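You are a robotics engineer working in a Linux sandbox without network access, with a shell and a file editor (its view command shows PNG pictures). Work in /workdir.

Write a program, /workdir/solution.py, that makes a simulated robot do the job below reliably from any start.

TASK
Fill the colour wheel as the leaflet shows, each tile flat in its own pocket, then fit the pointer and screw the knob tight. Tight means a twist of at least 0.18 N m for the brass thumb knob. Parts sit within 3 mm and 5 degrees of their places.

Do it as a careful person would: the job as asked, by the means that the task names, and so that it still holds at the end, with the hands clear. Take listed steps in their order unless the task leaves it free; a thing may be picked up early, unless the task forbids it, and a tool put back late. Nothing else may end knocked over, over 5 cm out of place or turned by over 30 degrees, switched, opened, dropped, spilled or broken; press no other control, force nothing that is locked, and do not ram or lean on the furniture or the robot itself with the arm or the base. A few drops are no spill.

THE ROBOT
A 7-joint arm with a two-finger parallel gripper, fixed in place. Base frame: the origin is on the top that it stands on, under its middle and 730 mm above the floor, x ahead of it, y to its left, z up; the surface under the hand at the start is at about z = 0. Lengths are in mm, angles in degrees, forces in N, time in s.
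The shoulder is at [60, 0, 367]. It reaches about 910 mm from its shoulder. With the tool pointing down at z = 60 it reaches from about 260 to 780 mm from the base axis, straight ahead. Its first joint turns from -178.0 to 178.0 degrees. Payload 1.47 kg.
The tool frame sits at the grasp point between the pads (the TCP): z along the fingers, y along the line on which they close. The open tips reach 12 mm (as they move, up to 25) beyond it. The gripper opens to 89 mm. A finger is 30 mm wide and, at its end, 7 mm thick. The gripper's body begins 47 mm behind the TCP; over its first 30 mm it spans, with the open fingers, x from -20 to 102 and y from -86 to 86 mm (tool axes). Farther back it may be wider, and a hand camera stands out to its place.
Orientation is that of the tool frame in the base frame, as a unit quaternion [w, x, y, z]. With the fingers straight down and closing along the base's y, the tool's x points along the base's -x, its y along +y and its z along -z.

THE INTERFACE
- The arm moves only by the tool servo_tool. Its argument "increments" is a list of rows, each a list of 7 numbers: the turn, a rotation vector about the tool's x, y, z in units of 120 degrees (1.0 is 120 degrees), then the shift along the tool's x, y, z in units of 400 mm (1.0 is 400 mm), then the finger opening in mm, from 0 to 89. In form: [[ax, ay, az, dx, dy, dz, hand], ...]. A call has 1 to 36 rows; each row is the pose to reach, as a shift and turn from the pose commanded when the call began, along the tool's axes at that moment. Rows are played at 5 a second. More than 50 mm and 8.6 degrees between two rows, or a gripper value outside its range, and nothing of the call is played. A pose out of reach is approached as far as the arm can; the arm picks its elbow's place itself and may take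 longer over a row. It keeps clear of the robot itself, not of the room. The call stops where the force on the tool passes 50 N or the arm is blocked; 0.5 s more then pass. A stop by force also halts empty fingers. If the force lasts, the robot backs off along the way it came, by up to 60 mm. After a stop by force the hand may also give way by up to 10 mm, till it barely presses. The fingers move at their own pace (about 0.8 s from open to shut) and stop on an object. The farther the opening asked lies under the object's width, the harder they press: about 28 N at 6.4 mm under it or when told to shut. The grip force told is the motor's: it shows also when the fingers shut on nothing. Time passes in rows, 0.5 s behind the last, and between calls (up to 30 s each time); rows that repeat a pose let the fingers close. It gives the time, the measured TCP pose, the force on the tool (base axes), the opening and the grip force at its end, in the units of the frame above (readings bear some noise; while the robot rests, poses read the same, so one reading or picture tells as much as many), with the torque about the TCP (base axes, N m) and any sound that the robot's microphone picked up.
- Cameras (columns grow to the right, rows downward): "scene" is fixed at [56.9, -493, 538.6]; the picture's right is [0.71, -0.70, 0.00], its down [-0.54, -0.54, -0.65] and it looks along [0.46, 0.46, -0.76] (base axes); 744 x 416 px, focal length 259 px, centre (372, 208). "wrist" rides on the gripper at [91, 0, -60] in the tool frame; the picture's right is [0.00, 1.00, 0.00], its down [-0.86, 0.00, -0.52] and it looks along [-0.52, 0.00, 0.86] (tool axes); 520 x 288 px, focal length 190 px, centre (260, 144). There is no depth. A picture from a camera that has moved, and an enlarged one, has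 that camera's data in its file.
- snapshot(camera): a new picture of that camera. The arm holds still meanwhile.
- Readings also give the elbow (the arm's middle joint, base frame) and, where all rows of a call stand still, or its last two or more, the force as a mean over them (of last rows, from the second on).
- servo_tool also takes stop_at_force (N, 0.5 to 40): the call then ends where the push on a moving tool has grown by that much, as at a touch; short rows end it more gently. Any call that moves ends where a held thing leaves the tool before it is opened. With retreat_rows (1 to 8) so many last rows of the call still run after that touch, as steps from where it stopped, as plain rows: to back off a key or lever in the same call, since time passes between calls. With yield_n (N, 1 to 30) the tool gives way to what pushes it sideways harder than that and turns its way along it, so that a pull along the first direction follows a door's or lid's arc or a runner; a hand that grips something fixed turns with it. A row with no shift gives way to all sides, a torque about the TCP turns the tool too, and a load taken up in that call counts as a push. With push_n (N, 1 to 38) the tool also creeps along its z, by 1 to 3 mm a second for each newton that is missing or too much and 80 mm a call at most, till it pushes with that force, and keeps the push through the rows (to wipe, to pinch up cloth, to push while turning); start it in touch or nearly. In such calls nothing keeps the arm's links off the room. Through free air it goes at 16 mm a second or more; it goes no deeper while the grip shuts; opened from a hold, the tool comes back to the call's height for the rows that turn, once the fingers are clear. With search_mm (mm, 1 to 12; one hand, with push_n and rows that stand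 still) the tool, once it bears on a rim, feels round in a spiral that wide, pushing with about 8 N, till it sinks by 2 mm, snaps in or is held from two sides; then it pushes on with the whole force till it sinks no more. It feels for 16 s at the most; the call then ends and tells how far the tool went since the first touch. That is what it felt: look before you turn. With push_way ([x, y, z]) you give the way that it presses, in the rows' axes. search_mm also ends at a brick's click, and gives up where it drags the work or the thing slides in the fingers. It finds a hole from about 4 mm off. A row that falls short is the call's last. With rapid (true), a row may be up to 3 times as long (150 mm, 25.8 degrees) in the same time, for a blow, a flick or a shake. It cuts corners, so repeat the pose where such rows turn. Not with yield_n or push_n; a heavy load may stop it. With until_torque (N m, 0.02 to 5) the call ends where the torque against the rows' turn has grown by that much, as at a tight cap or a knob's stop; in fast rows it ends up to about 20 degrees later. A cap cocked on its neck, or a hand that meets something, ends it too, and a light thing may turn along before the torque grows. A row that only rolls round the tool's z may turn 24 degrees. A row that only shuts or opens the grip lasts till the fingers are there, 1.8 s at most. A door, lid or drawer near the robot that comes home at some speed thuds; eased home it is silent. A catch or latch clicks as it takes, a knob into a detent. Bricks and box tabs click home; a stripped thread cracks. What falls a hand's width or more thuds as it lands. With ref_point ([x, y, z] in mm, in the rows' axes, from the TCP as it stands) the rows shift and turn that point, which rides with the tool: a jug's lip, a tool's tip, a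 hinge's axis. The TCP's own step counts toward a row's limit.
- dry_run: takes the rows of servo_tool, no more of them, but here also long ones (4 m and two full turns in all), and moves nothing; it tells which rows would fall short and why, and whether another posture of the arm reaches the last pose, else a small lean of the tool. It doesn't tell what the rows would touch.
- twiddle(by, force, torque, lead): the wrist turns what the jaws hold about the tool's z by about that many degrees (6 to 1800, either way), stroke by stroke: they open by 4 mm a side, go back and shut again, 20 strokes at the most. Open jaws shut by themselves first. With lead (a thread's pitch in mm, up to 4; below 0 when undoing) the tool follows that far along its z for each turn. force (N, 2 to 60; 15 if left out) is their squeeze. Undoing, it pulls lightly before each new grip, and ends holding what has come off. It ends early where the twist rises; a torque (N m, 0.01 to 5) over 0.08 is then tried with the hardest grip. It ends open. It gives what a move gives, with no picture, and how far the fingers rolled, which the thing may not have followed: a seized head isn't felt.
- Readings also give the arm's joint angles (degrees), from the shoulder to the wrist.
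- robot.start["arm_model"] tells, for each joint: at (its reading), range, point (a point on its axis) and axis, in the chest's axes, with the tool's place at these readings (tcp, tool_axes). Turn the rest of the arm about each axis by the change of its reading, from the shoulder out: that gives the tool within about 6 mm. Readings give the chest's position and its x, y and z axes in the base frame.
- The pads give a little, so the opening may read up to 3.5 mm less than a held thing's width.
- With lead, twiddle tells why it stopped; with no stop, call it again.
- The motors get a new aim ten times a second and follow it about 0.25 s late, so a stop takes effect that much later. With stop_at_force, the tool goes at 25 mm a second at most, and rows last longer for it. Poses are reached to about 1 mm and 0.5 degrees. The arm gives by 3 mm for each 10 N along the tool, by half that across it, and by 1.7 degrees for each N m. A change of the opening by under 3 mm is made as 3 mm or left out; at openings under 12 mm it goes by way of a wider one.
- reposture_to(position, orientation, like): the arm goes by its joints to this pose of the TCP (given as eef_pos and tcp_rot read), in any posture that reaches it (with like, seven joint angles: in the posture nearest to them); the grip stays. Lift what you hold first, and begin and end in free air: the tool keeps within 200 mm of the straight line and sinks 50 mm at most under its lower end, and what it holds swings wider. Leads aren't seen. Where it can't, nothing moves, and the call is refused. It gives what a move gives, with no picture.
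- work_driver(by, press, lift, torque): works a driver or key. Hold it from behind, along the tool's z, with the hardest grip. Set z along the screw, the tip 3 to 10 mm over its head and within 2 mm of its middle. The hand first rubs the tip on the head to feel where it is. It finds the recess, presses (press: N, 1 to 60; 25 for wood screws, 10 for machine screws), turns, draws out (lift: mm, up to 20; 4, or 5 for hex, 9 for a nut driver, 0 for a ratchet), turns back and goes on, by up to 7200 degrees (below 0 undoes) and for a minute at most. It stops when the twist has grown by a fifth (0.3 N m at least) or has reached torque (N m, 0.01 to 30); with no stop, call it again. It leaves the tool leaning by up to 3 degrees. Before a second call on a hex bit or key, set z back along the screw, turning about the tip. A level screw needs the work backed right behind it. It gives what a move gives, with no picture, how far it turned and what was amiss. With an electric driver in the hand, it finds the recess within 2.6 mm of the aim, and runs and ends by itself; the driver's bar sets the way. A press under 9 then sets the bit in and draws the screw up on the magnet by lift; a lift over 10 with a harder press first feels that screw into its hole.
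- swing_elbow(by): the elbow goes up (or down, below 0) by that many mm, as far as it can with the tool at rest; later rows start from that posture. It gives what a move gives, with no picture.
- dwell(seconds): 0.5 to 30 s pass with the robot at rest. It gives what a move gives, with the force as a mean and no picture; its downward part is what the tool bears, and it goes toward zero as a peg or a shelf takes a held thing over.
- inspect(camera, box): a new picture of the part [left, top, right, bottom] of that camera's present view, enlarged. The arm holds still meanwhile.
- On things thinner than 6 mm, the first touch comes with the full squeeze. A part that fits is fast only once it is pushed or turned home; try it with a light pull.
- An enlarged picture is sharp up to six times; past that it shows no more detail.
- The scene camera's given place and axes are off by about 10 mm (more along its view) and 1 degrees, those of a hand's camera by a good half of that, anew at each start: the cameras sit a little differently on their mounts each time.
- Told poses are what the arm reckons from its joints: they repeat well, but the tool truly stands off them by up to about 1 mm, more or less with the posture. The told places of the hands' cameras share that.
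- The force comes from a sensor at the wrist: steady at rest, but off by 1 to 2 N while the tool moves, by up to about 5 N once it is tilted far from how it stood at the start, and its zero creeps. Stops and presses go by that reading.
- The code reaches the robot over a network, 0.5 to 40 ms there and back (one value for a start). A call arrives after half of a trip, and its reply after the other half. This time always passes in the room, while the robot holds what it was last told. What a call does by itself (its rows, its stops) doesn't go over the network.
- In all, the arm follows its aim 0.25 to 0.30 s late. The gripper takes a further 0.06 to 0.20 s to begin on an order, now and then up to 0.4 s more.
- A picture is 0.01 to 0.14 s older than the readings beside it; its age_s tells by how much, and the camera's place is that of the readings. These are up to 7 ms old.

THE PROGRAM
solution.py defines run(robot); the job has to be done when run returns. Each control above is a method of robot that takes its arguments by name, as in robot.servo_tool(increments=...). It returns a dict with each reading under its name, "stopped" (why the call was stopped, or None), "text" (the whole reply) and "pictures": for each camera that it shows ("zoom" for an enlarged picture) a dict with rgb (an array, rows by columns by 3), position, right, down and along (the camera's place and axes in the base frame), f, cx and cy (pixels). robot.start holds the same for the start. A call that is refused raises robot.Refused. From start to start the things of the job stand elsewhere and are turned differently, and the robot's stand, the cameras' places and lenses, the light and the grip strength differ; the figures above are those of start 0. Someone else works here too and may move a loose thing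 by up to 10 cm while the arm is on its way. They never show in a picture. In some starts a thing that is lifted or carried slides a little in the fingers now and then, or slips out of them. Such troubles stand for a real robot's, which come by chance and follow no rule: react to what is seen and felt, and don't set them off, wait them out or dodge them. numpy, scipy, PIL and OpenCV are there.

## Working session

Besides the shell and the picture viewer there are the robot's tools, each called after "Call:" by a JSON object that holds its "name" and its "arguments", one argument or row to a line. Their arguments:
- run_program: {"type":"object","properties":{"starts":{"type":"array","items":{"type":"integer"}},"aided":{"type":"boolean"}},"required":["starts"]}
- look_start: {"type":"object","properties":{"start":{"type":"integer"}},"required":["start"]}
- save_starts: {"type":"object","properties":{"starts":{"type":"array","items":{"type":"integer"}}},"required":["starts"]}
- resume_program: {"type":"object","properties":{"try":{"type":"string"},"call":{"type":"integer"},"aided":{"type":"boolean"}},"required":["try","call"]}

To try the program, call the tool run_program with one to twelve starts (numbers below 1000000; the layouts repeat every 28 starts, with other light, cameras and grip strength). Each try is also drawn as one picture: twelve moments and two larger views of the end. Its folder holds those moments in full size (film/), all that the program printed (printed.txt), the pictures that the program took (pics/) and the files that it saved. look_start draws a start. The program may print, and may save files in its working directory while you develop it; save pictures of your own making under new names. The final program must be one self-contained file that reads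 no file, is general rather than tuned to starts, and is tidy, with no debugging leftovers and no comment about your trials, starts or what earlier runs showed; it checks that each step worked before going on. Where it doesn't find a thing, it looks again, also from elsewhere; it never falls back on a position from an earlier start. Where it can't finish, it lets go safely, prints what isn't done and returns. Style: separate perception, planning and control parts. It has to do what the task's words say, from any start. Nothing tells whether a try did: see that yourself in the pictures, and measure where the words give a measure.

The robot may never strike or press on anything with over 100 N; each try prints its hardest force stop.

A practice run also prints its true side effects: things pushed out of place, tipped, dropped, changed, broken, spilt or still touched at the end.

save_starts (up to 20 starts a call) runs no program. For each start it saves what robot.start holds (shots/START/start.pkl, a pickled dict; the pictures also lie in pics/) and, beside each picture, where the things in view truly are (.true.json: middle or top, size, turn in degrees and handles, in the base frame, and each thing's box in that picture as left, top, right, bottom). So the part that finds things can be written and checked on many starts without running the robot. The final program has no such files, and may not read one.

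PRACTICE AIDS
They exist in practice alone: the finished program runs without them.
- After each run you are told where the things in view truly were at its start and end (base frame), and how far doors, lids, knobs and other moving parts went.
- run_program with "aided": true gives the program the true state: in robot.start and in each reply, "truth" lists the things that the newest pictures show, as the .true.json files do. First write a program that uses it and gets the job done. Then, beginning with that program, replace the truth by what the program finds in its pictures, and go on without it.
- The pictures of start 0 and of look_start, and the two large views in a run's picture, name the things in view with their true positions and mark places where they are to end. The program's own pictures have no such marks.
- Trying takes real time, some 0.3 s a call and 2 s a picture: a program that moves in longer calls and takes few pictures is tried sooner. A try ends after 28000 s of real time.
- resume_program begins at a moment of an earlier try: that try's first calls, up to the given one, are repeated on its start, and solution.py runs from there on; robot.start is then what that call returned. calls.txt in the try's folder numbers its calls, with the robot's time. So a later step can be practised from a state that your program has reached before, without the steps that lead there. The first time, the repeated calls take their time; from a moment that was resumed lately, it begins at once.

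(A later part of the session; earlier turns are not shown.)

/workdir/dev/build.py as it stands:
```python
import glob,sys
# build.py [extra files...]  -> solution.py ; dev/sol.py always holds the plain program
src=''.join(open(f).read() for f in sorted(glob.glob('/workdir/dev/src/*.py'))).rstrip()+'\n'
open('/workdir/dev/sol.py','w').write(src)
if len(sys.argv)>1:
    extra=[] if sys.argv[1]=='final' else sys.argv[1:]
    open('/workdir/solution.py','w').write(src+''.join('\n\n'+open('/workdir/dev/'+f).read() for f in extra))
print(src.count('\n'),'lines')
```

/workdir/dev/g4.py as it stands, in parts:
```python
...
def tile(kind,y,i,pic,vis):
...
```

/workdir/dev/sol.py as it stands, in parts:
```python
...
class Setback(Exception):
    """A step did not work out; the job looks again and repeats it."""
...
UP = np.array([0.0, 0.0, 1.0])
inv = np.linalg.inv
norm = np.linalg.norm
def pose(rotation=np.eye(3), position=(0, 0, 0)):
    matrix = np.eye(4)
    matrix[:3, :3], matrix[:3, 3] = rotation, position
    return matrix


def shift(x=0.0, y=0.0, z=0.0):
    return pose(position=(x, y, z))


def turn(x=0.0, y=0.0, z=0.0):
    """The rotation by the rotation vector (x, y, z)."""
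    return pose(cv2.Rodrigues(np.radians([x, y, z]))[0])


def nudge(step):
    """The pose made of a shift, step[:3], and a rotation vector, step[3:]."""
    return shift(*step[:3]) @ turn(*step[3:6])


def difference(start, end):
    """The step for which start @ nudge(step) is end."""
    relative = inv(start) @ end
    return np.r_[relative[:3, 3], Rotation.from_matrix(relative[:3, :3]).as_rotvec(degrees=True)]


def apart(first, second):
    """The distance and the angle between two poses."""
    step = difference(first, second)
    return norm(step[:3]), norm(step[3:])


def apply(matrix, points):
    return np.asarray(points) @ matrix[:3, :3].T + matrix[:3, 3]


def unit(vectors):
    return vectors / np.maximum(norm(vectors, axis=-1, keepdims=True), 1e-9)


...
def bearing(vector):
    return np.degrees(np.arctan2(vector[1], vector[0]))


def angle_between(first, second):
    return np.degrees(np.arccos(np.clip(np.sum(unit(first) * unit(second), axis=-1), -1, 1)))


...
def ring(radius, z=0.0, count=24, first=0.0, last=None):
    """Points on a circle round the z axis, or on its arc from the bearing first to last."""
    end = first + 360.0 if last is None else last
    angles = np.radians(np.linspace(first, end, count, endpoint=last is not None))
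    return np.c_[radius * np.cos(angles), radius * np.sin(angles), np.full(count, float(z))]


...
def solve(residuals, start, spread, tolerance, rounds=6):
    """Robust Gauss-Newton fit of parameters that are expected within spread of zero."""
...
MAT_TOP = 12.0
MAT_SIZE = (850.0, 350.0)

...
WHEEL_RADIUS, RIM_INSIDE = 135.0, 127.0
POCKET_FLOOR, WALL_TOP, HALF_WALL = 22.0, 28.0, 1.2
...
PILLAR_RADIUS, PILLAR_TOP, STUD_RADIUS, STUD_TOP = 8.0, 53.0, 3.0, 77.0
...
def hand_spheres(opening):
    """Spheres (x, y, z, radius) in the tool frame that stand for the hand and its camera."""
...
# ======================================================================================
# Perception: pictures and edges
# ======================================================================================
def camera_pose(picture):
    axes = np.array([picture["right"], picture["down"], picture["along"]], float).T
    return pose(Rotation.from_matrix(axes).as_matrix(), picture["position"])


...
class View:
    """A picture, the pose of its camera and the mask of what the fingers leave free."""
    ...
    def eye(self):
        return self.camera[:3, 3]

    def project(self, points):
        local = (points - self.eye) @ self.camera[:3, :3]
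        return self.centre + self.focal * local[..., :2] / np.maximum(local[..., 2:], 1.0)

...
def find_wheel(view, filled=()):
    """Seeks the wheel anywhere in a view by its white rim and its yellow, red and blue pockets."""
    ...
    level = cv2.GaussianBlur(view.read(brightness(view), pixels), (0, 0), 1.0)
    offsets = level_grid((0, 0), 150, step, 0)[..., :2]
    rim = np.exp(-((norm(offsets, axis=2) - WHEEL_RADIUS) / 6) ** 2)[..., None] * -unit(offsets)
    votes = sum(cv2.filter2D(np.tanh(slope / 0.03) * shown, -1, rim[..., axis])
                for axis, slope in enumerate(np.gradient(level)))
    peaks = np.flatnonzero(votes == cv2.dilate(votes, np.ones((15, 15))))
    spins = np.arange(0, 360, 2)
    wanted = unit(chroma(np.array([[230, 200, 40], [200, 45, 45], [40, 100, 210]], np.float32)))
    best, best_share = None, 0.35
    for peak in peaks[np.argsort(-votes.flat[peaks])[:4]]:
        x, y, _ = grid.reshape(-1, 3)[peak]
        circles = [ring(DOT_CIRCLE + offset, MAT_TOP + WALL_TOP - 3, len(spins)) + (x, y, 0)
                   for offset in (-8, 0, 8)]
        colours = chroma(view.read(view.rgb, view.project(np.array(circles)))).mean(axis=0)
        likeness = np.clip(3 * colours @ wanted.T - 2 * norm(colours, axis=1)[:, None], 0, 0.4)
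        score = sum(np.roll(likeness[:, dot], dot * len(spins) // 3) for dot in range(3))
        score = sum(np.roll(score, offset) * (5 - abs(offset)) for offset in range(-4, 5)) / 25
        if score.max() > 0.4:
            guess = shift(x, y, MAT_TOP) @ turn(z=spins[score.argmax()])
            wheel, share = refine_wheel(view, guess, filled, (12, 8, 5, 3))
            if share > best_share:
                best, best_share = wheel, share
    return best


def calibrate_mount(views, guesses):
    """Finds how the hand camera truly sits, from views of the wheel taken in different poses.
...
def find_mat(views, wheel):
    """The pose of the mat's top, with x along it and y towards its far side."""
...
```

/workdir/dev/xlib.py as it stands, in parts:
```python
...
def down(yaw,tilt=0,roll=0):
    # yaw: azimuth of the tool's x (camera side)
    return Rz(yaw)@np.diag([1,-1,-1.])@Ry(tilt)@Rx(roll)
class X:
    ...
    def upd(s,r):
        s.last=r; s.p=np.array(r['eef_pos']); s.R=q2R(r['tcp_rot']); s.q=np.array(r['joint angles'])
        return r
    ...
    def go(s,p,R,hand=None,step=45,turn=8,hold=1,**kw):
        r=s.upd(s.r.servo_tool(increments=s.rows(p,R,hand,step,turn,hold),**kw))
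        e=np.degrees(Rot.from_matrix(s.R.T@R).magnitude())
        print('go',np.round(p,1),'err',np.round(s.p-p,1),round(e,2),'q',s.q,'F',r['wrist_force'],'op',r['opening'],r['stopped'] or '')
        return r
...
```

View /workdir/dev/a.png

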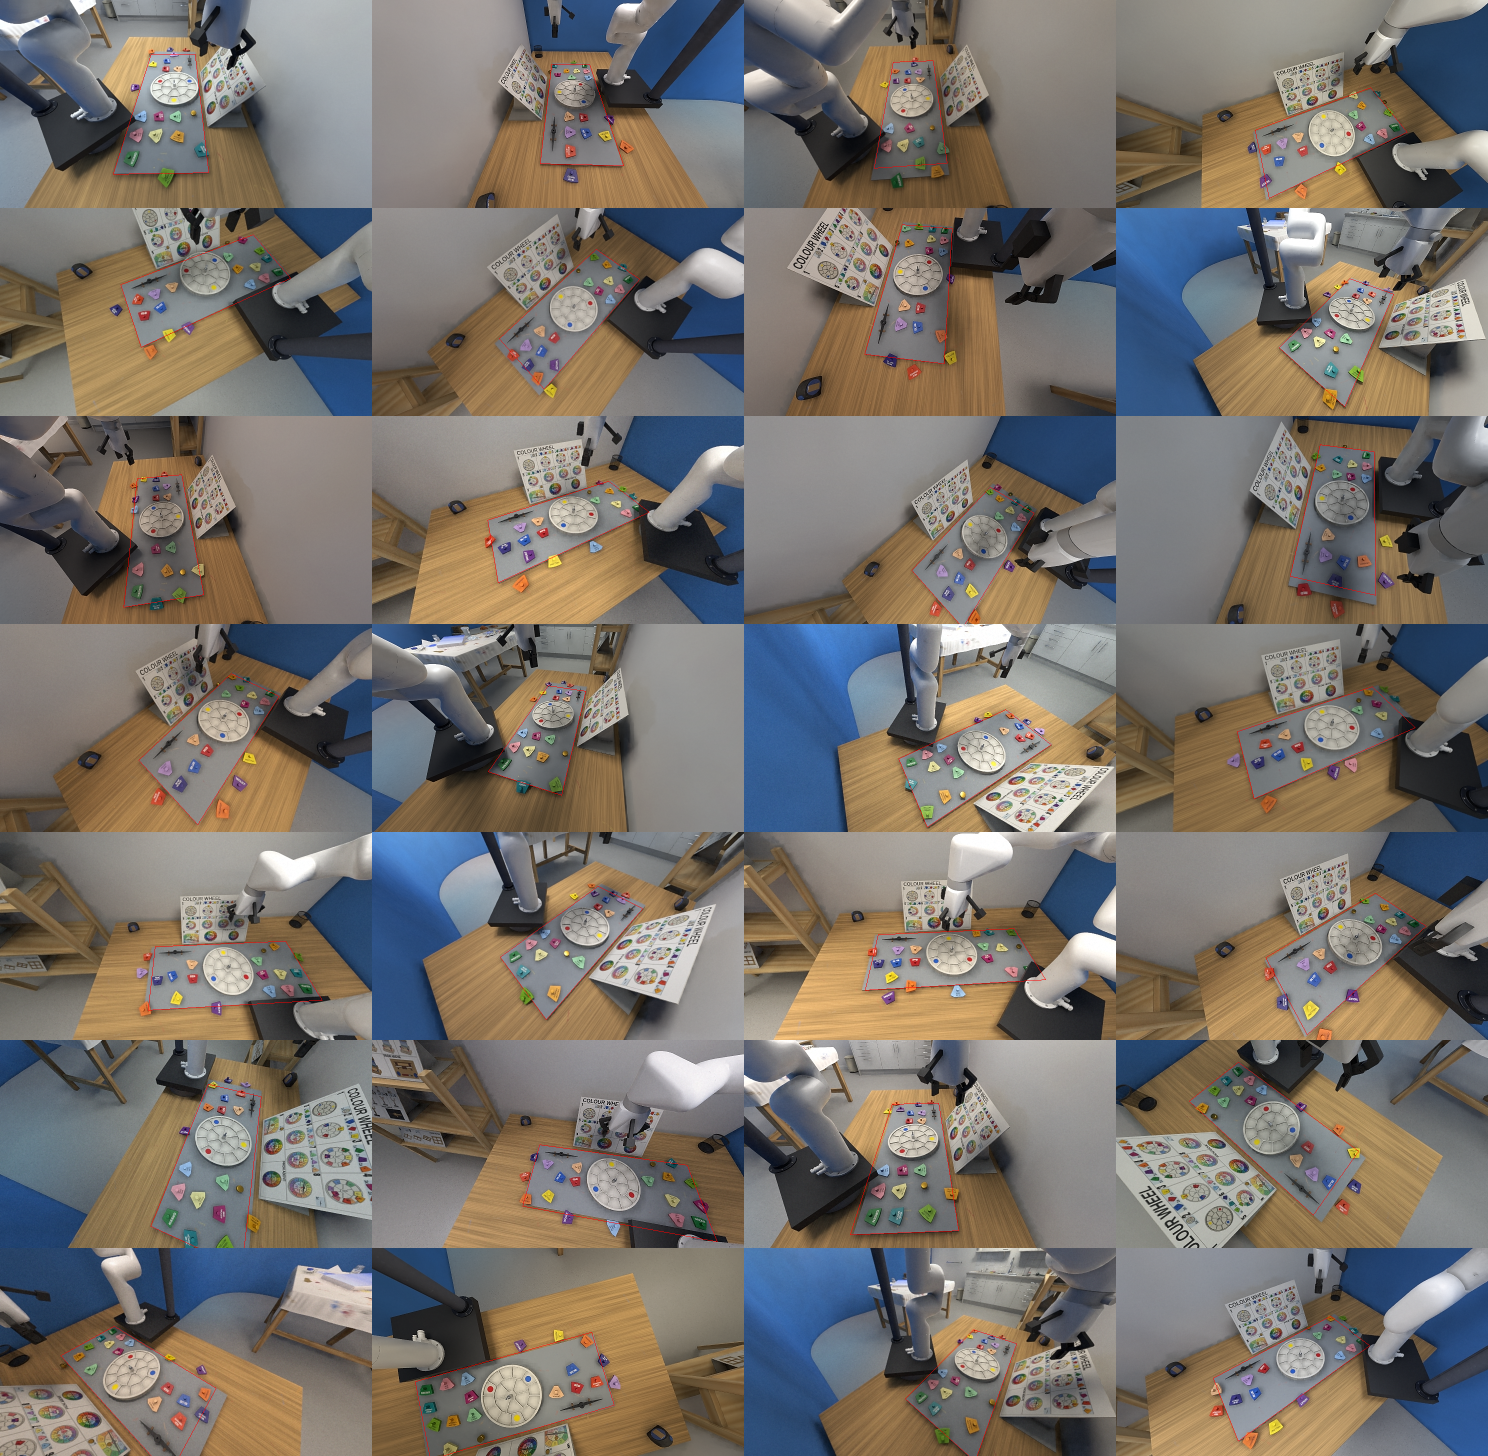

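```bash
cd /workdir/dev/src && python - <<'E'
p='32_wheel.py';s=open(p).read()
s=s.replace("best, best_share = None, 0.35","best, best_merit = None, 1.0")
s=s.replace('''            if share > best_share:
                best, best_share = wheel, share''','''            if share + score.max() > best_merit:
                best, best_merit = wheel, share + score.max()''')
open(p,'w').write(s)
E
sed -i 's/MAT_SIZE = (850.0, 350.0)/MAT_SIZE = (880.0, 350.0)/' 20_kit.py
cat > 40_planning.py <<'E'
# ======================================================================================
# Planning: reach and clearance
# ======================================================================================

DOWNWARD = turn(x=180)
ROW_SHIFT, ROW_TURN = 45.0, 8.0


class Arm:
    """The arm's kinematics, for many poses at once."""

    def __init__(self, start):
        model = start["arm_model"]
        chest = pose(np.array(start["chest axes"]).T, start["chest position"])
        self.rest = np.array(model["at"])
        self.limits = np.array(model["range"])
        self.points = apply(chest, model["point"])
        self.axes = unit(np.array(model["axis"]) @ chest[:3, :3].T)
        self.tool = chest @ pose(np.array(model["tool_axes"]).T, model["tcp"])
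        self.shoulder = self.points[0]

    def forward(self, joints):
        """The tool's pose and each joint's point and axis."""
        rotation, offset = np.eye(3)[None], np.zeros((len(joints), 3))
        points, axes = [], []
        for angle, point, axis in zip(np.radians(joints - self.rest).T, self.points, self.axes):
            points.append(rotation @ point + offset)
            axes.append(np.broadcast_to(rotation @ axis, offset.shape))
            rotation = rotation @ Rotation.from_rotvec(angle[:, None] * axis).as_matrix()
            offset = points[-1] - rotation @ point
        moved = np.tile(np.eye(4), (len(joints), 1, 1))
        moved[:, :3, :3], moved[:, :3, 3] = rotation, offset
        return moved @ self.tool, np.stack(points, 1), np.stack(axes, 1)

    def inverse(self, tools):
        """Elbow-up joint angles for these poses, the joints' points, and which are reached."""
        polar = self.to_polar(tools)
        joints = np.tile([0.0, 20, 0, 120, 0, 40, 0], (len(tools), 1))
        joints[:, 0], joints[:, 6] = polar[:, 0], -polar[:, 3]
        upright = 1e-4 * np.array([0, 0, 1, 0, 0.5, 0, 0])
        for _ in range(30):
            reached, points, axes = self.forward(joints)
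            turned = tools[:, :3, :3] @ reached[:, :3, :3].transpose(0, 2, 1)
            error = np.c_[(tools - reached)[:, :3, 3] / 300, Rotation.from_matrix(turned).as_rotvec()]
            effect = np.concatenate([np.cross(axes, reached[:, None, :3, 3] - points) / 300, axes], 2)
            step = np.linalg.solve(effect @ effect.transpose(0, 2, 1) + np.diag(upright + 2e-3),
                                   effect @ error[..., None] - (upright * np.radians(joints))[..., None])
            step = np.degrees(step[..., 0])
            joints += step / np.maximum(1, np.abs(step).max(axis=1, keepdims=True) / 20)
            joints = np.clip(joints, self.limits[:, 0], self.limits[:, 1])
        return joints, points, norm(error, axis=1) < 0.004

    def strain(self, joints):
        """A cost that grows as the arm nears its limits, stretches out or twists."""
        _, _, roll, elbow, forearm, _, hand = np.abs(joints.T)
        return (np.maximum(elbow - 172, 0) * 2 + np.maximum(38 - elbow, 0) * 2
                + np.maximum(hand - 110, 0) * 0.5 + hand * 0.02 + (roll + forearm) * 0.08)

    def to_polar(self, tools):
        """Bearing, radius and height about the shoulder, the hand's twist, and its lean."""
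        offsets = tools[:, :2, 3] - self.shoulder[:2]
        bearings = bearing(offsets.T)
        local = Rotation.from_euler("z", -bearings[:, None], degrees=True).as_matrix() @ tools[:, :3, :3]
        lean = unit(np.cross(-UP, local[:, :, 2])) * angle_between(-UP, local[:, :, 2])[:, None]
        upright = Rotation.from_rotvec(-lean, degrees=True).as_matrix() @ local
        return np.c_[bearings, norm(offsets, axis=1), tools[:, 2, 3],
                     bearing(upright[:, :, 0].T), lean[:, :2]]

    def from_polar(self, polar):
        around, radius, height, twist = polar[:, :4].T
        rotations = (Rotation.from_euler("z", around[:, None], degrees=True)
                     * Rotation.from_rotvec(np.c_[polar[:, 4:], 0 * around], degrees=True)
                     * Rotation.from_euler("z", twist[:, None], degrees=True))
        tools = np.tile(np.eye(4), (len(polar), 1, 1))
        tools[:, :3, :3] = rotations.as_matrix() @ DOWNWARD[:3, :3]
        tools[:, :3, 3] = np.c_[self.shoulder[0] + radius * np.cos(np.radians(around)),
                                self.shoulder[1] + radius * np.sin(np.radians(around)), height]
        return tools


@dataclass
class Solid:
    """A box about its pose whose sides are grown by a radius; with no width, a cylinder."""
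    pose: np.ndarray
    half: tuple
    radius: float = 0.0

    def distance(self, points):
        beyond = np.abs((points - self.pose[:3, 3]) @ self.pose[:3, :3]) - self.half
        sideways = (norm(np.maximum(beyond[..., :2], 0), axis=-1)
                    + np.minimum(beyond[..., :2].max(axis=-1), 0) - self.radius)
        return (np.hypot(np.maximum(sideways, 0), np.maximum(beyond[..., 2], 0))
                + np.minimum(np.maximum(sideways, beyond[..., 2]), 0))


def block(frame, xs, ys, zs):
    low, high = np.array([xs, ys, zs], float).T
    return Solid(frame @ shift(*(low + high) / 2), tuple((high - low) / 2))


def cylinder(frame, radius, bottom, top):
    return Solid(frame @ shift(z=(bottom + top) / 2), (0, 0, (top - bottom) / 2), radius)


TABLE = block(np.eye(4), (-2000, 2000), (-2000, 2000), (-100, 0))
ROBOT_STAND = [block(np.eye(4), (-142, 142), (-137, 227), (0, 107)),
               cylinder(shift(60, 0), 78, 100, 440), cylinder(shift(-100, 190), 50, 100, 1000)]


def wheel_solids(wheel):
    return [cylinder(wheel, WHEEL_RADIUS, 0, WALL_TOP), cylinder(wheel, PILLAR_RADIUS, 0, PILLAR_TOP),
            cylinder(wheel, STUD_RADIUS + 2, 0, STUD_TOP)]


def mat_solids(mat):
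    """The mat, and the space well beyond its ends and far side, where walls may stand."""
    x, y = np.array(MAT_SIZE) / 2
    far, up = 2000, (-100, 2000)
    return [block(mat, (-x, x), (-y, y), (-MAT_TOP, 0)), block(mat, (-far, far), (y + 210, far), up),
            block(mat, (x + 240, far), (-far, far), up), block(mat, (-far, -x - 240), (-far, far), up)]


def steps_between(start, end, longest=ROW_SHIFT, widest=ROW_TURN):
    """Poses along the straight way from start to end, no more than one row apart."""
    step = difference(start, end)
    count = int(np.ceil(max(norm(step[:3]) / longest, norm(step[3:]) / widest, 1e-3)))
    return [start @ nudge(step * k / count) for k in range(1, count + 1)]


class Planner:
    """Chooses poses and routes that the arm reaches and that keep clear of the given solids."""

    def __init__(self, arm):
        self.arm = arm

    def assess(self, tools, spheres, solids):
        """For each tool pose: the room left round the spheres and the arm, and the strain."""
        joints, points, reached = self.arm.inverse(tools)
        centres = spheres[:, :3] @ tools[:, :3, :3].transpose(0, 2, 1) + tools[:, None, :3, 3]
        forearm = [points[:, 3] + (points[:, 4] - points[:, 3]) * part for part in (0.5, 0.75, 1)]
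        centres = np.concatenate([centres, np.stack(forearm + [points[:, 6]], 1)], 1)
        radii = np.r_[spheres[:, 3], 55, 55, 55, 55]
        room = np.min([(solid.distance(centres) - radii).min(axis=1) for solid in solids], axis=0)
        return room, np.where(reached, self.arm.strain(joints), np.inf)

    def viewpoint(self, mount, target, distance, direction, twist, opening, solids):
        """A tool pose that shows the target above the fingers, from about this direction."""
        sight = (mount @ turn(x=12))[:3, 2]
        leans = [(0, 0)] + [point[:2] for lean in (12, 24, 36, 48) for point in ring(lean, count=8)]
        offset = np.asarray(target[:2]) - self.arm.shoulder[:2]
        polar = np.array([(bearing(offset), 1, 0, spin, *lean)
                          for spin in np.arange(-120, 121, 15) for lean in leans])
        costs, poses = [], []
        for scale in (1.0, 1.3, 1.7):
            tools = self.arm.from_polar(polar)
            backwards = -tools[:, :3, :3] @ sight
            tools[:, :3, 3] = target + backwards * distance * scale - tools[:, :3, :3] @ mount[:3, 3]
            poses.append(tools)
            costs.append(angle_between(backwards, direction) + 0.5 * norm(polar[:, 4:], axis=1)
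                         + 0.15 * np.abs(self.arm.to_polar(tools)[:, 3] - twist) + 40 * (scale - 1))
        poses, costs = np.concatenate(poses), np.concatenate(costs)
        best, best_cost = None, np.inf
        for batch in np.array_split(np.argsort(costs), 20):
            if costs[batch[0]] >= best_cost:
                break
            room, strain = self.assess(poses[batch], hand_spheres(opening), solids)
            totals = np.where(room > 15, costs[batch] + strain, np.inf)
            if totals.min() < best_cost:
                best, best_cost = poses[batch[totals.argmin()]], totals.min()
        if best is None:
            raise Setback(f"no pose to look at {np.round(target)} from")
        return best

    def route(self, start, goal, spheres, solids):
        """The rows of a short, low way from start to goal that keeps clear of the solids."""
        first, last = self.arm.to_polar(np.array([start, goal]))
        top = max(first[2], last[2])
        shapes = itertools.product((0, top, top + 30, top + 70, top + 150, 340), (0, 90, -90), (0, 70))
        routes = [self.trace(first, last, *shape) for shape in shapes]
        lengths = [np.r_[0, np.cumsum(norm(np.diff(route[:, :3, 3], axis=0), axis=1))] for route in routes]
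        effort = [length[-1] + 3 * route[:, 2, 3].max() for length, route in zip(lengths, routes)]
        best, least_lack = None, 8.0
        for index in np.argsort(effort, kind="stable"):
            route, length = routes[index], lengths[index]
            room, strain = self.assess(route, spheres, solids)
            wanted = np.minimum(np.minimum(room[0] + 0.1 * length, 10) - 1,
                                room[-1] + 0.1 * (length[-1] - length) - 1)
            lack = np.max(wanted - room) if np.isfinite(strain[1:]).all() else np.inf
            if lack < least_lack:
                best, least_lack = route, lack
            if lack <= 0:
                break
        if best is None:
            raise Setback(f"no clear way to {np.round(goal[:3, 3])}")
        return self.thin_out(best)

    def trace(self, first, last, height, bow, stand_off):
        """Close poses that rise to a height, cross over with an outward bow, and come down."""
        lifted, arrived = first.copy(), last.copy()
        for end in (lifted, arrived):
            end[1] += stand_off * (end[1] < 330)
            end[2] = max(end[2], height)
        ends = self.arm.from_polar(np.array([lifted, arrived]))
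        count = int(max(apart(*ends)[0] / 12, np.abs(arrived - lifted)[[0, 3, 4, 5]].sum() / 2.5)) + 2
        part = np.linspace(0, 1, count)[:, None]
        across = lifted + (arrived - lifted) * part
        straight = ends[0] + (ends[1] - ends[0]) * part[..., None]
        across[:, :2] = self.arm.to_polar(straight)[:, :2]
        across[:, 1] += bow * np.sin(np.pi * part[:, 0])
        rise = np.linspace(first, lifted, int(norm(lifted - first) / 12) + 2)
        fall = np.linspace(arrived, last, int(norm(last - arrived) / 12) + 2)
        return self.arm.from_polar(np.vstack([rise, across, fall]))

    @staticmethod
    def thin_out(route):
        """Keeps poses a row apart, and the doubled ones that mark the corners."""
        rows = [route[0]]
        for here, onward in zip(route[1:], route[2:]):
            distance, angle = apart(rows[-1], onward)
            corner = max(apart(here, onward)) < 1e-3 and max(apart(rows[-1], here)) > 1e-3
            if distance > ROW_SHIFT or angle > ROW_TURN or corner:
                rows += [here] * (2 if corner else 1)
        return rows[1:] + [route[-1]]


E
cat > 50_control.py <<'E'
# ======================================================================================
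# Control
# ======================================================================================

class Hand:
    """Moves the tool, works the fingers and takes pictures."""

    def __init__(self, robot, arm):
        self.robot, self.arm = robot, arm
        self.read(robot.start)
        self.aim, self.asked_opening = self.tool, self.opening
        self.told_mount = inv(self.tool) @ camera_pose(robot.start["pictures"]["wrist"])
        self.mount_error = np.eye(4)

    @property
    def mount(self):
        return self.told_mount @ self.mount_error

    def read(self, reply):
        rotation = Rotation.from_quat(np.roll(reply["tcp_rot"], -1))
        self.tool = pose(rotation.as_matrix(), reply["eef_pos"])
        self.opening, self.joints = reply["opening"], np.array(reply["joint angles"])
        self.force, self.torque = np.array(reply["wrist_force"]), np.array(reply["wrist_torque"])
        return reply

    def rows(self, poses):
        steps = [difference(self.aim, target) for target in poses]
        return [[*(step[3:] / 120).tolist(), *(step[:3] / 400).tolist(), float(self.asked_opening)]
                for step in steps]

    def play(self, poses, **options):
        """Plays the poses as rows, in as many calls as needed; returns why it stopped, if it did."""
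        while poses:
            near = itertools.takewhile(lambda target: apart(self.aim, target)[1] < 160, poses[:36])
            count = len(list(near))
            reply = self.read(self.robot.servo_tool(increments=self.rows(poses[:count]), **options))
            self.aim, poses = poses[count - 1], poses[count:]
            distance, angle = apart(self.aim, self.tool)
            if reply["stopped"] or distance > 4 or angle > 2.5:
                self.aim = self.tool
                return reply["stopped"] or "fell short"
        self.aim = self.aim @ nudge(0.25 * difference(self.aim, self.tool))
        return None

    def follow(self, poses, opening=None):
        """Moves through free air and comes to rest."""
        self.asked_opening = self.asked_opening if opening is None else opening
        stopped = self.play(poses + poses[-1:])
        if stopped:
            raise Setback(f"a move ended early: {stopped}")

    def move(self, goal, opening=None):
        self.follow(steps_between(self.aim, goal), opening)

    def feel(self, goal, force=5.0):
        """Moves slowly towards the goal; returns whether something was touched on the way."""
        return self.play(steps_between(self.aim, goal, longest=4.0), stop_at_force=force) is not None

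    def set_opening(self, opening):
        self.asked_opening = opening
        self.play([self.aim] * 3)

    def straighten(self, goal=None):
        """Brings the arm into its plain elbow-up posture, with the tool at goal or where it is."""
        goal = self.tool if goal is None else goal
        joints = self.arm.inverse(goal[None])[0][0]
        try:
            reply = self.read(self.robot.reposture_to(
                position=goal[:3, 3].tolist(), like=joints.tolist(),
                orientation=np.roll(Rotation.from_matrix(goal[:3, :3]).as_quat(), 1).tolist()))
        except self.robot.Refused:
            return
        self.aim = self.tool if reply["stopped"] else goal

    def look(self, target=None, height=None):
        """A view from the hand camera, enlarged to show this many mm about the target if given."""
        if target is None:
            picture = self.robot.snapshot(camera="wrist")["pictures"]["wrist"]
        else:
            lens = self.robot.start["pictures"]["wrist"]
            size = np.array(lens["rgb"].shape[1::-1])
            local = apply(inv(self.tool @ self.mount), target)
            middle = lens["f"] * local[:2] / local[2] + (lens["cx"], lens["cy"])
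            half = size / 2 * np.clip(lens["f"] * height / local[2] / size[1], 1 / 6, 1)
            middle = np.clip(middle, half, size - half)
            box = np.round(np.r_[middle - half, middle + half]).astype(int).tolist()
            picture = self.robot.inspect(camera="wrist", box=box)["pictures"]["zoom"]
        told = camera_pose(picture)
        return View(picture, told @ self.mount_error, told @ inv(self.told_mount), self.opening)

    def look_from_scene(self):
        picture = self.robot.snapshot(camera="scene")["pictures"]["scene"]
        return View(picture, camera_pose(picture))


E
cd ..; cat > logshim.py <<'E'
import pickle as _pk, time as _tm, traceback as _tb
class _Proxy:
    def __init__(s, r):
        s.r=r; s.Refused=r.Refused; s.start=r.start; s.log=[]; s.keep('start',{},r.start)
    def keep(s,name,kw,rep):
        rep=dict(rep)
        if 'pictures' in rep and rep['pictures']:
            rep['pictures']={k:{**p,'rgb':cv2.imencode('.png',p['rgb'])[1]} for k,p in rep['pictures'].items()}
        s.log.append((name,kw,rep))
    def __getattr__(s,name):
        def call(**kw):
            try: rep=getattr(s.r,name)(**kw)
            except s.r.Refused as e:
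                s.log.append((name,kw,{'refused':str(e)})); print('REFUSED',name,str(e)[:200]); raise
            s.keep(name,kw,rep); return rep
        return call
_run=run
NOTES=[]
def run(robot):
    global PROXY
    PROXY=p=_Proxy(robot); t=_tm.time()
    try: _run(p)
    except Exception: print(_tb.format_exc())
    finally:
        _pk.dump(p.log,open('log.pkl','wb')); _pk.dump(NOTES,open('notes.pkl','wb'))
        print('calls',len(p.log),'real',round(_tm.time()-t),'cpu',round(_tm.process_time()))
E
cat > survey_job.py <<'E'
def run(robot):
    arm=Arm(robot.start); hand=Hand(robot,arm); plan=Planner(arm)
    pic=robot.start['pictures']['scene']; scene=View(pic,camera_pose(pic))
    wheel=find_wheel(scene); mat=find_mat([scene],wheel)
    solids=[TABLE,*ROBOT_STAND,*wheel_solids(wheel),*mat_solids(mat),block(mat@shift(0,195,-12)@turn(x=57),(-300,300),(0,330),(-200,0))]
    pol=arm.to_polar(hand.tool[None]); pol[0,1:3]=360,340
    g=hand.tool.copy(); g[:3,3]=arm.from_polar(pol)[0,:3,3]; hand.move(g,89)
    pol[0,3]=90*np.sign(pol[0,3]); hand.straighten(arm.from_polar(pol)[0]); print('q',hand.joints)
    def see(target,dist,direction,twist):
        goal=plan.viewpoint(hand.mount,target,dist,direction,twist,89,solids)
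        hand.follow(plan.route(hand.aim,goal,hand_spheres(89),solids))
        print(np.round(arm.to_polar(goal[None])[0]),np.round(hand.joints),np.round(difference(goal,hand.tool),1))
    views=[];guesses=[];sg=np.sign(pol[0,3])
    for off,dist,tw in ((0,300,90),(70,200,45),(0,260,0),(-70,200,-45),(0,300,-90)):
        see(apply(mat@shift(*apply(inv(mat),wheel[:3,3])),(off,0,28)),dist,UP,tw*sg)
        v=hand.look(); w=find_wheel(v)
        if w is not None: views.append(v);guesses.append(w);wheel=w
    hand.mount_error,wheel,shares=calibrate_mount(views,guesses)
    print('mount',np.round(difference(np.eye(4),hand.mount_error),2),np.round(wheel[:2,3],1),round(bearing(wheel[:,0])-90,2),np.round(shares,2))
    NOTES.append(dict(mount_error=hand.mount_error,wheel=wheel,mat=mat))
    for x in (-420,-140,140,420):
        see(apply(mat,(x,-40,0)),380,UP,0); hand.look()
    hand.look_from_scene()
E
cd ..; python dev/build.py survey_job.py logshim.py; cat > dev/fake.py <<'E'
# a kinematic stand-in for the robot, to catch plain errors offline
import sys,pickle;sys.path.insert(0,'/workdir/dev')
from sol import *
import time
st=pickle.load(open(f'/workdir/shots/{sys.argv[1]}/start.pkl','rb'))
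arm=Arm(st);plan=Planner(arm)
class R: start=st
hand=Hand(R,arm)
pic=st['pictures']['scene']; scene=View(pic,camera_pose(pic))
wheel=find_wheel(scene); mat=find_mat([scene],wheel)
solids=[TABLE,*ROBOT_STAND,*wheel_solids(wheel),*mat_solids(mat),block(mat@shift(0,195,-12)@turn(x=57),(-300,300),(0,330),(-200,0))]
pol=arm.to_polar(hand.tool[None]);print(pol,apart(arm.from_polar(pol)[0],hand.tool)); pol[0,1:4]=360,340,90
cur=arm.from_polar(pol)[0]
for tgt,dist,tw in [(apply(wheel,(o,0,28)),d,t) for o,d,t in ((0,300,90),(70,200,45),(0,260,0),(-70,200,-45),(0,300,-90))]+[(apply(mat,(x,-40,0)),380,0) for x in (-420,-140,140,420)]:
    t=time.time();g=plan.viewpoint(hand.mount,tgt,dist,UP,tw,89,solids);t1=time.time()
    r=plan.route(cur,g,hand_spheres(89),solids);a=np.array([apart(p,q) for p,q in zip([cur]+r,r)]);cur=g
    print(np.round(arm.to_polar(g[None])[0]),np.round(arm.inverse(g[None])[0][0]),len(r),a.max(0).round(1),round(t1-t,2),round(time.time()-t1,2))
E
python dev/fake.py 3; python dev/fake.py 27
```

```text
788 lines
[[ 1.38198441e+01  4.04303950e+02  3.51100000e+02  1.66180156e+02
  -1.11274280e-01  2.73724526e-02]] (np.float64(6.355287432313019e-14), np.float64(3.304371456478452e-13))
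[ 42. 379. 258.  95.  12.   1.] [  36.  -10.    0.  140.   15.   53. -110.] 7 [41.7  7.6] 0.03 0.05
[ 36. 398. 159.  50.   9.  -8.] [ 30.   2.   3. 149.  24.  23. -73.] 9 [16.9  8. ] 0.03 0.05
[ 47. 340. 218.  -0.  -0. -12.] [ 47. -23.   0. 163.  -0.  28.   0.] 7 [22.3  7.9] 0.04 0.06
[ 62. 304. 159. -51.  -9.  -8.] [ 62. -15.   3. 167. -24.  22.  76.] 7 [23.7  8. ] 0.03 0.05
[ 52. 381. 258. -95. -12.   1.] [ 58. -10.  -0. 140. -15.  53. 110.] 11 [16.   6.4] 0.03 0.05
[ 73. 717. 310.  -0.  -0. -12.] [73. 44. -0. 60. -0. 64.  0.] 19 [27.4  7.9] 0.03 0.07
[ 63. 457. 310.  -0.  -0. -12.] [ 63.  -9.  -0. 134.  -0.  44.   0.] 10 [34.8  1.8] 0.05 0.06
[ 34. 243. 310.  -0.  -0. -12.] [ 34. -62.   0. 167.  -0.  63.   0.] 10 [35.5  5.6] 0.03 0.04
[-30. 237. 310.  -0.  -0. -12.] [-30. -64.   0. 168.  -0.  64.   0.] 12 [29.4  7.8] 0.03 0.04
[[ -24.89183663  387.49691612  349.9        -155.10816337    0.
    -0.        ]] (np.float64(6.355287432313019e-14), np.float64(1.4528904249413225e-14))
[  1. 414. 258.  95.  12.   1.] [  -6.   -4.    1.  133.   15.   54. -109.] 7 [43.7  7.7] 0.03 0.05
[ -6. 428. 159.  49.   9.  -8.] [-12.   7.   5. 143.  22.  24. -71.] 9 [17.  8.] 0.03 0.06
[  5. 374. 218.  -0.  -0. -12.] [  5. -15.   0. 157.  -0.  26.   0.] 7 [22.5  7.9] 0.04 0.05
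[ 19. 342. 159. -51.  -9.  -8.] [ 21.  -7.   0. 160. -26.  22.  76.] 7 [24.   7.9] 0.04 0.06
[ 10. 415. 258. -95. -12.   1.] [ 17.  -4.  -1. 133. -15.  54. 109.] 11 [15.9  6.4] 0.03 0.06
[ 28. 692. 298.  -0.  -0. -24.] [28. 29. -0. 92. -0. 36.  0.] 18 [21.8  7.9] 0.03 0.06
[ 19. 490. 309.  -0.  -0. -12.] [ 19.  -3.  -0. 127.  -0.  44.   0.] 9 [34.8  2.6] 0.03 0.07
[ -5. 261. 309.  -0.  -0. -12.] [ -5. -56.   0. 165.  -0.  59.   0.] 10 [35.7  4.6] 0.05 0.08
[-69. 211. 309.  -0.  -0. -12.] [-69. -73.   0. 171.  -0.  70.   0.] 12 [39.1  7.8] 0.06 0.09
```

```bash
cd /workdir; python - <<'E'
p='dev/src/40_planning.py';s=open(p).read()
s=s.replace('''        _, _, roll, elbow, forearm, _, hand = np.abs(joints.T)
        return (np.maximum(elbow - 172, 0) * 2 + np.maximum(38 - elbow, 0) * 2
                + np.maximum(hand - 110, 0) * 0.5 + hand * 0.02 + (roll + forearm) * 0.08)''','''        _, _, roll, elbow, forearm, _, hand = np.abs(joints.T)
        return (np.maximum(elbow - 172, 0) * 2 + np.maximum(38 - elbow, 0) * 2
                + np.maximum(-35 - joints[:, 1], 0) + np.maximum(hand - 110, 0) * 0.5
                + hand * 0.02 + (roll + forearm) * 0.08)''')
s=s.replace('''for part in (0.5, 0.75, 1)]
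        centres = np.concatenate([centres, np.stack(forearm + [points[:, 6]], 1)], 1)
        radii = np.r_[spheres[:, 3], 55, 55, 55, 55]''','''for part in (0, 0.5, 0.75, 1)]
        centres = np.concatenate([centres, np.stack(forearm + [points[:, 6]], 1)], 1)
        radii = np.r_[spheres[:, 3], 90, 55, 55, 55, 55]''')
open(p,'w').write(s)
p='dev/survey_job.py';s=open(p).read()
s=s.replace('''    for x in (-420,-140,140,420):
        see(apply(mat,(x,-40,0)),380,UP,0); hand.look()''','''    for x in (-420,-140,140,420)[::int(sg)]:
        see(apply(mat,(x,0,0)),380,UP,-90*sg); hand.look()''')
open(p,'w').write(s)
E
python dev/build.py survey_job.py logshim.py
```

```text
789 lines
```

Call:
{"name": "run_program", "arguments": {
  "starts": [9,24]
}}

```text
start 9: the program ran to its end; ended at 32 s after 21 calls; force stops 0; side effects: none; picture: runs/013_start9/film.png
truly, at the start (base frame, mm): colour wheel base middle [470.0, 32.0, 51.0], turned -135.0 degrees; yellow tile middle [480.0, 315.0, 19.0], turned 36.0 degrees; yellow orange tile middle [288.0, -262.0, 25.0], turned 2.0 degrees; orange tile middle [573.0, 439.0, 13.0], turned -113.0 degrees; red orange tile middle [812.0, 325.0, 22.0], turned 59.0 degrees; red tile middle [581.0, 197.0, 25.0], turned -134.0 degrees; red violet tile middle [365.0, -345.0, 19.0], turned 118.0 degrees; violet tile middle [594.0, 328.0, 25.0], turned -49.0 degrees; blue violet tile middle [715.0, 332.0, 25.0], turned -132.0 degrees; blue tile middle [649.0, 266.0, 25.0], turned -121.0 degrees; blue green tile middle [133.0, -262.0, 23.0], turned 56.0 degrees; green tile middle [111.0, -155.0, 25.0], turned -145.0 degrees; yellow green tile middle [203.0, -314.0, 25.0], turned -106.0 degrees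; yellow tint tile middle [234.0, -143.0, 25.0], turned -148.0 degrees; orange tint tile middle [636.0, 141.0, 25.0], turned -148.0 degrees; red tint tile middle [176.0, -84.0, 25.0], turned -135.0 degrees
truly, at the end (base frame, mm): colour wheel base middle [470.0, 32.0, 51.0], turned -135.0 degrees; yellow tile middle [480.0, 315.0, 19.0], turned 36.0 degrees; yellow orange tile middle [288.0, -262.0, 25.0], turned 2.0 degrees; orange tile middle [573.0, 439.0, 13.0], turned -113.0 degrees; red orange tile middle [812.0, 325.0, 22.0], turned 59.0 degrees; red tile middle [581.0, 197.0, 25.0], turned -134.0 degrees; red violet tile middle [365.0, -345.0, 19.0], turned 118.0 degrees; violet tile middle [594.0, 328.0, 25.0], turned -49.0 degrees; blue violet tile middle [715.0, 332.0, 25.0], turned -132.0 degrees; blue tile middle [649.0, 266.0, 25.0], turned -121.0 degrees; blue green tile middle [133.0, -262.0, 23.0], turned 56.0 degrees; green tile middle [111.0, -155.0, 25.0], turned -145.0 degrees; yellow green tile middle [203.0, -314.0, 25.0], turned -106.0 degrees; yellow tint tile middle [234.0, -143.0, 25.0], turned -148.0 degrees; orange tint tile middle [636.0, 141.0, 25.0], turned -148.0 degrees; red tint tile middle [176.0, -84.0, 25.0], turned -135.0 degrees
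q [-8.300e+00 -2.150e+01  5.000e-01  1.361e+02 -1.000e-01  6.570e+01
  9.010e+01]
[  8. 405. 258. -95. -12.   1.] [ -2.  -6.  16. 135. -13.  53. 108.] [ 0.1 -0.2  0.2 -0.   0.  -0. ]
[  3. 330. 159. -51.  -9.  -8.] [ -4. -10.   9. 163. -22.  21.  74.] [-0.4 -0.2 -0.2  0.2  0.1 -0. ]
[  4. 376. 219.   0.   0. -12.] [ 12. -15.  -8. 156.  -4.  27.   3.] [ 0.8  0.2 -0.2 -0.1 -0.3  0.1]
[  5. 440. 159.  49.   9.  -8.] [ 18.   9. -14. 141.  27.  25. -74.] [ 0.2 -0.3  0.4 -0.3  0.1 -0.2]
[  0. 416. 258.  95.  12.   1.] [  12.   -4.  -18.  133.   14.   53. -108.] [-0.3  0.3  0.1  0.1  0.1  0.2]
mount [ 1.9   4.06  1.21  0.42 -0.3   0.06] [471.3  31.2] -135.01 [0.98 0.97 0.99 0.98 0.98]
[-74. 296. 310.  80.  12.   1.] [-39. -41. -38. 149. -13.  66. -70.] [ 0.2  0.3 -0.1  0.3 -0.2  0. ]
[-18. 310. 310.  94.  12.   1.] [  2. -32. -24. 148.  -1.  64. -95.] [ 0.3 -0.4  0.2 -0.  -0.1  0. ]
[ 11. 517. 310.  92.  12.   1.] [  21.   12.  -16.  106.   16.   66. -105.] [-0.   0.1  0.4  0.2 -0.   0. ]
[ 24. 728. 308.  90.   9.  -8.] [ 24.  55.  -7.  40.  15.  78. -96.] [-0.3  0.3 -0.   0.  -0.   0.2]
calls 22 real 28 cpu 4

start 24: the program ran to its end; ended at 30 s after 21 calls; force stops 0; side effects: none; picture: runs/013_start24/film.png
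truly, at the start (base frame, mm): colour wheel base middle [310.0, 255.0, 51.0], turned -90.0 degrees; yellow tile middle [124.0, 339.0, 21.0], turned 90.0 degrees; yellow orange tile middle [425.0, -86.0, 25.0], turned -95.0 degrees; orange tile middle [193.0, 605.0, 25.0], turned 9.0 degrees; red orange tile middle [344.0, 575.0, 25.0], turned -94.0 degrees; red tile middle [271.0, 450.0, 25.0], turned -88.0 degrees; red violet tile middle [271.0, 62.0, 25.0], turned -76.0 degrees; violet tile middle [88.0, 528.0, 13.0], turned 52.0 degrees; blue violet tile middle [271.0, 641.0, 25.0], turned -87.0 degrees; blue tile middle [271.0, 547.0, 25.0], turned -76.0 degrees; blue green tile middle [271.0, -131.0, 25.0], turned -98.0 degrees; green tile middle [188.0, -131.0, 25.0], turned -99.0 degrees; yellow green tile middle [356.0, -118.0, 25.0], turned 83.0 degrees; yellow tint tile middle [266.0, -35.0, 25.0], turned -103.0 degrees; orange tint tile middle [350.0, 450.0, 25.0], turned -103.0 degrees; red tint tile middle [184.0, -35.0, 25.0], turned -90.0 degrees
truly, at the end (base frame, mm): colour wheel base middle [310.0, 255.0, 51.0], turned -90.0 degrees; yellow tile middle [124.0, 339.0, 21.0], turned 90.0 degrees; yellow orange tile middle [425.0, -86.0, 25.0], turned -95.0 degrees; orange tile middle [193.0, 605.0, 25.0], turned 9.0 degrees; red orange tile middle [344.0, 575.0, 25.0], turned -94.0 degrees; red tile middle [271.0, 450.0, 25.0], turned -88.0 degrees; red violet tile middle [271.0, 62.0, 25.0], turned -76.0 degrees; violet tile middle [88.0, 528.0, 13.0], turned 52.0 degrees; blue violet tile middle [271.0, 641.0, 25.0], turned -87.0 degrees; blue tile middle [271.0, 547.0, 25.0], turned -76.0 degrees; blue green tile middle [271.0, -131.0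, 25.0], turned -98.0 degrees; green tile middle [188.0, -131.0, 25.0], turned -99.0 degrees; yellow green tile middle [356.0, -118.0, 25.0], turned 83.0 degrees; yellow tint tile middle [266.0, -35.0, 25.0], turned -103.0 degrees; orange tint tile middle [350.0, 450.0, 25.0], turned -103.0 degrees; red tint tile middle [184.0, -35.0, 25.0], turned -90.0 degrees
q [ 12.  -21.6  -0.5 136.1  -0.2  65.7 -89.9]
[ 41. 353. 258.  96.  12.   1.] [  30.  -16.    4.  145.   16.   54. -112.] [ 0.2  0.   0.4 -0.  -0.1  0.2]
[ 34. 297. 166.  48.  -0.  -0.] [ 19. -16.  16. 163.   8.  32. -54.] [-0.1 -0.1 -0.3  0.2  0.1 -0.1]
[ 46. 319. 219.  -0.  -0. -12.] [ 24. -30.  26. 166.  24.  32. -17.] [ 0.  -0.   0.3  0.1 -0.  -0.1]
[ 57. 379. 159. -50.  -9.  -8.] [-20.  -8.  82. 154.  -4.  21.  59.] [ 0.4  0.4 -0.4  0.  -0.2  0. ]
[ 51. 359. 258. -95. -12.   1.] [ -7. -30.  62. 144.  18.  55.  85.] [-0.8  0.2 -0.2  0.1  0.3 -0. ]
mount [ 0.65 -2.74  3.77 -0.23 -0.23  0.36] [310.8 255.8] -90.09 [0.98 0.98 0.98 0.95]
[ 70. 675. 314. -61.  -9.  -8.] [-78. -44. 133.  71.  25.  68.  50.] [-0.1 -0.2  0.2  0.1 -0.   0.2]
[ 60. 447. 314. -93. -12.   1.] [-16. -12.  78. 122.  -0.  62.  95.] [ 0.6 -0.3 -0.1 -0.1  0.1 -0.1]
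[ 23. 301. 312. -91.  -8.   9.] [-13. -32.  37. 142.  10.  72.  82.] [ 0.4  0.2 -0.2  0.2 -0.1 -0.1]
[-34. 309. 314. -80. -12.   1.] [-39. -30.  12. 147.  -7.  65.  88.] [ 0.1  0.4  0.1  0.1 -0.1  0.1]
calls 22 real 27 cpu 4
```

```bash
cd /workdir; cat > dev/logs.py <<'E'
import pickle,glob,sys,json,re
sys.path.insert(0,'/workdir/dev')
from sol import *
np.set_printoptions(precision=2,suppress=True,linewidth=170)
def load(run):
    d=glob.glob(f'/workdir/runs/*{run}')[-1] if not run.startswith('/') else run
    L=pickle.load(open(d+'/log.pkl','rb'));N=pickle.load(open(d+'/notes.pkl','rb'))
    for n,k,r in L:
        for p in (r.get('pictures') or {}).values(): p['rgb']=cv2.imdecode(p['rgb'],1)
    return L,N
def tool_of(r): return pose(Rotation.from_quat(np.roll(r['tcp_rot'],-1)).as_matrix(),r['eef_pos'])
def views_of(L,err):
    st=L[0][2];tm=inv(tool_of(st))@camera_pose(st['pictures']['wrist']);out={};op=89
    for i,(n,k,r) in enumerate(L):
        op=r.get('opening',op)
        if i and r.get('pictures'):
            p=list(r['pictures'].values())[0];c=camera_pose(p)
            out[i]=View(p,c) if k.get('camera')=='scene' else View(p,c@err,c@inv(tm),op)
    return out
def bgr(v,sc=1):
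    im=v.rgb[...,::-1].astype('u1').copy()
    return im if sc==1 else cv2.resize(im,None,fx=sc,fy=sc,interpolation=cv2.INTER_CUBIC)
def mont(ims,cols,f='/workdir/dev/a.png'):
    h,w=ims[0].shape[:2];ims=[cv2.resize(i if i.ndim==3 else cv2.cvtColor(i,cv2.COLOR_GRAY2BGR),(w,h),interpolation=cv2.INTER_AREA) for i in ims]
    while len(ims)%cols: ims.append(np.zeros_like(ims[0]))
    cv2.imwrite(f,np.vstack([np.hstack(ims[i:i+cols]) for i in range(0,len(ims),cols)]))
def truth(s):
    T={}
    for c in ('scene','wrist'):
        for t in json.load(open(f'/workdir/shots/{s%28}/pics/000_{c}.true.json'))['things']: T[t['name'].removesuffix(' tile')]=t
    return T
def dots(im,v,P,col=(0,255,0),sc=1,r=0.8):
    for u in (v.project(P)+.5)*sc-.5:
        if abs(u).max()<1e4: cv2.circle(im,(int(u[0]*16),int(u[1]*16)),int(r*16),col,-1,cv2.LINE_AA,4)
    return im
E
python - <<'E'
import sys;sys.path.insert(0,'dev')
from logs import *
ims=[]
for r in ('013_start9','013_start24'):
    L,N=load(r);V=list(views_of(L,N[0]['mount_error']).values())
    for v in V[:9]:
        im=bgr(v);cs,_=cv2.findContours(v.free,0,1);cv2.drawContours(im,cs,-1,(0,255,0));ims.append(im)
mont(ims,3)
E
```

```text
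(no output)
```

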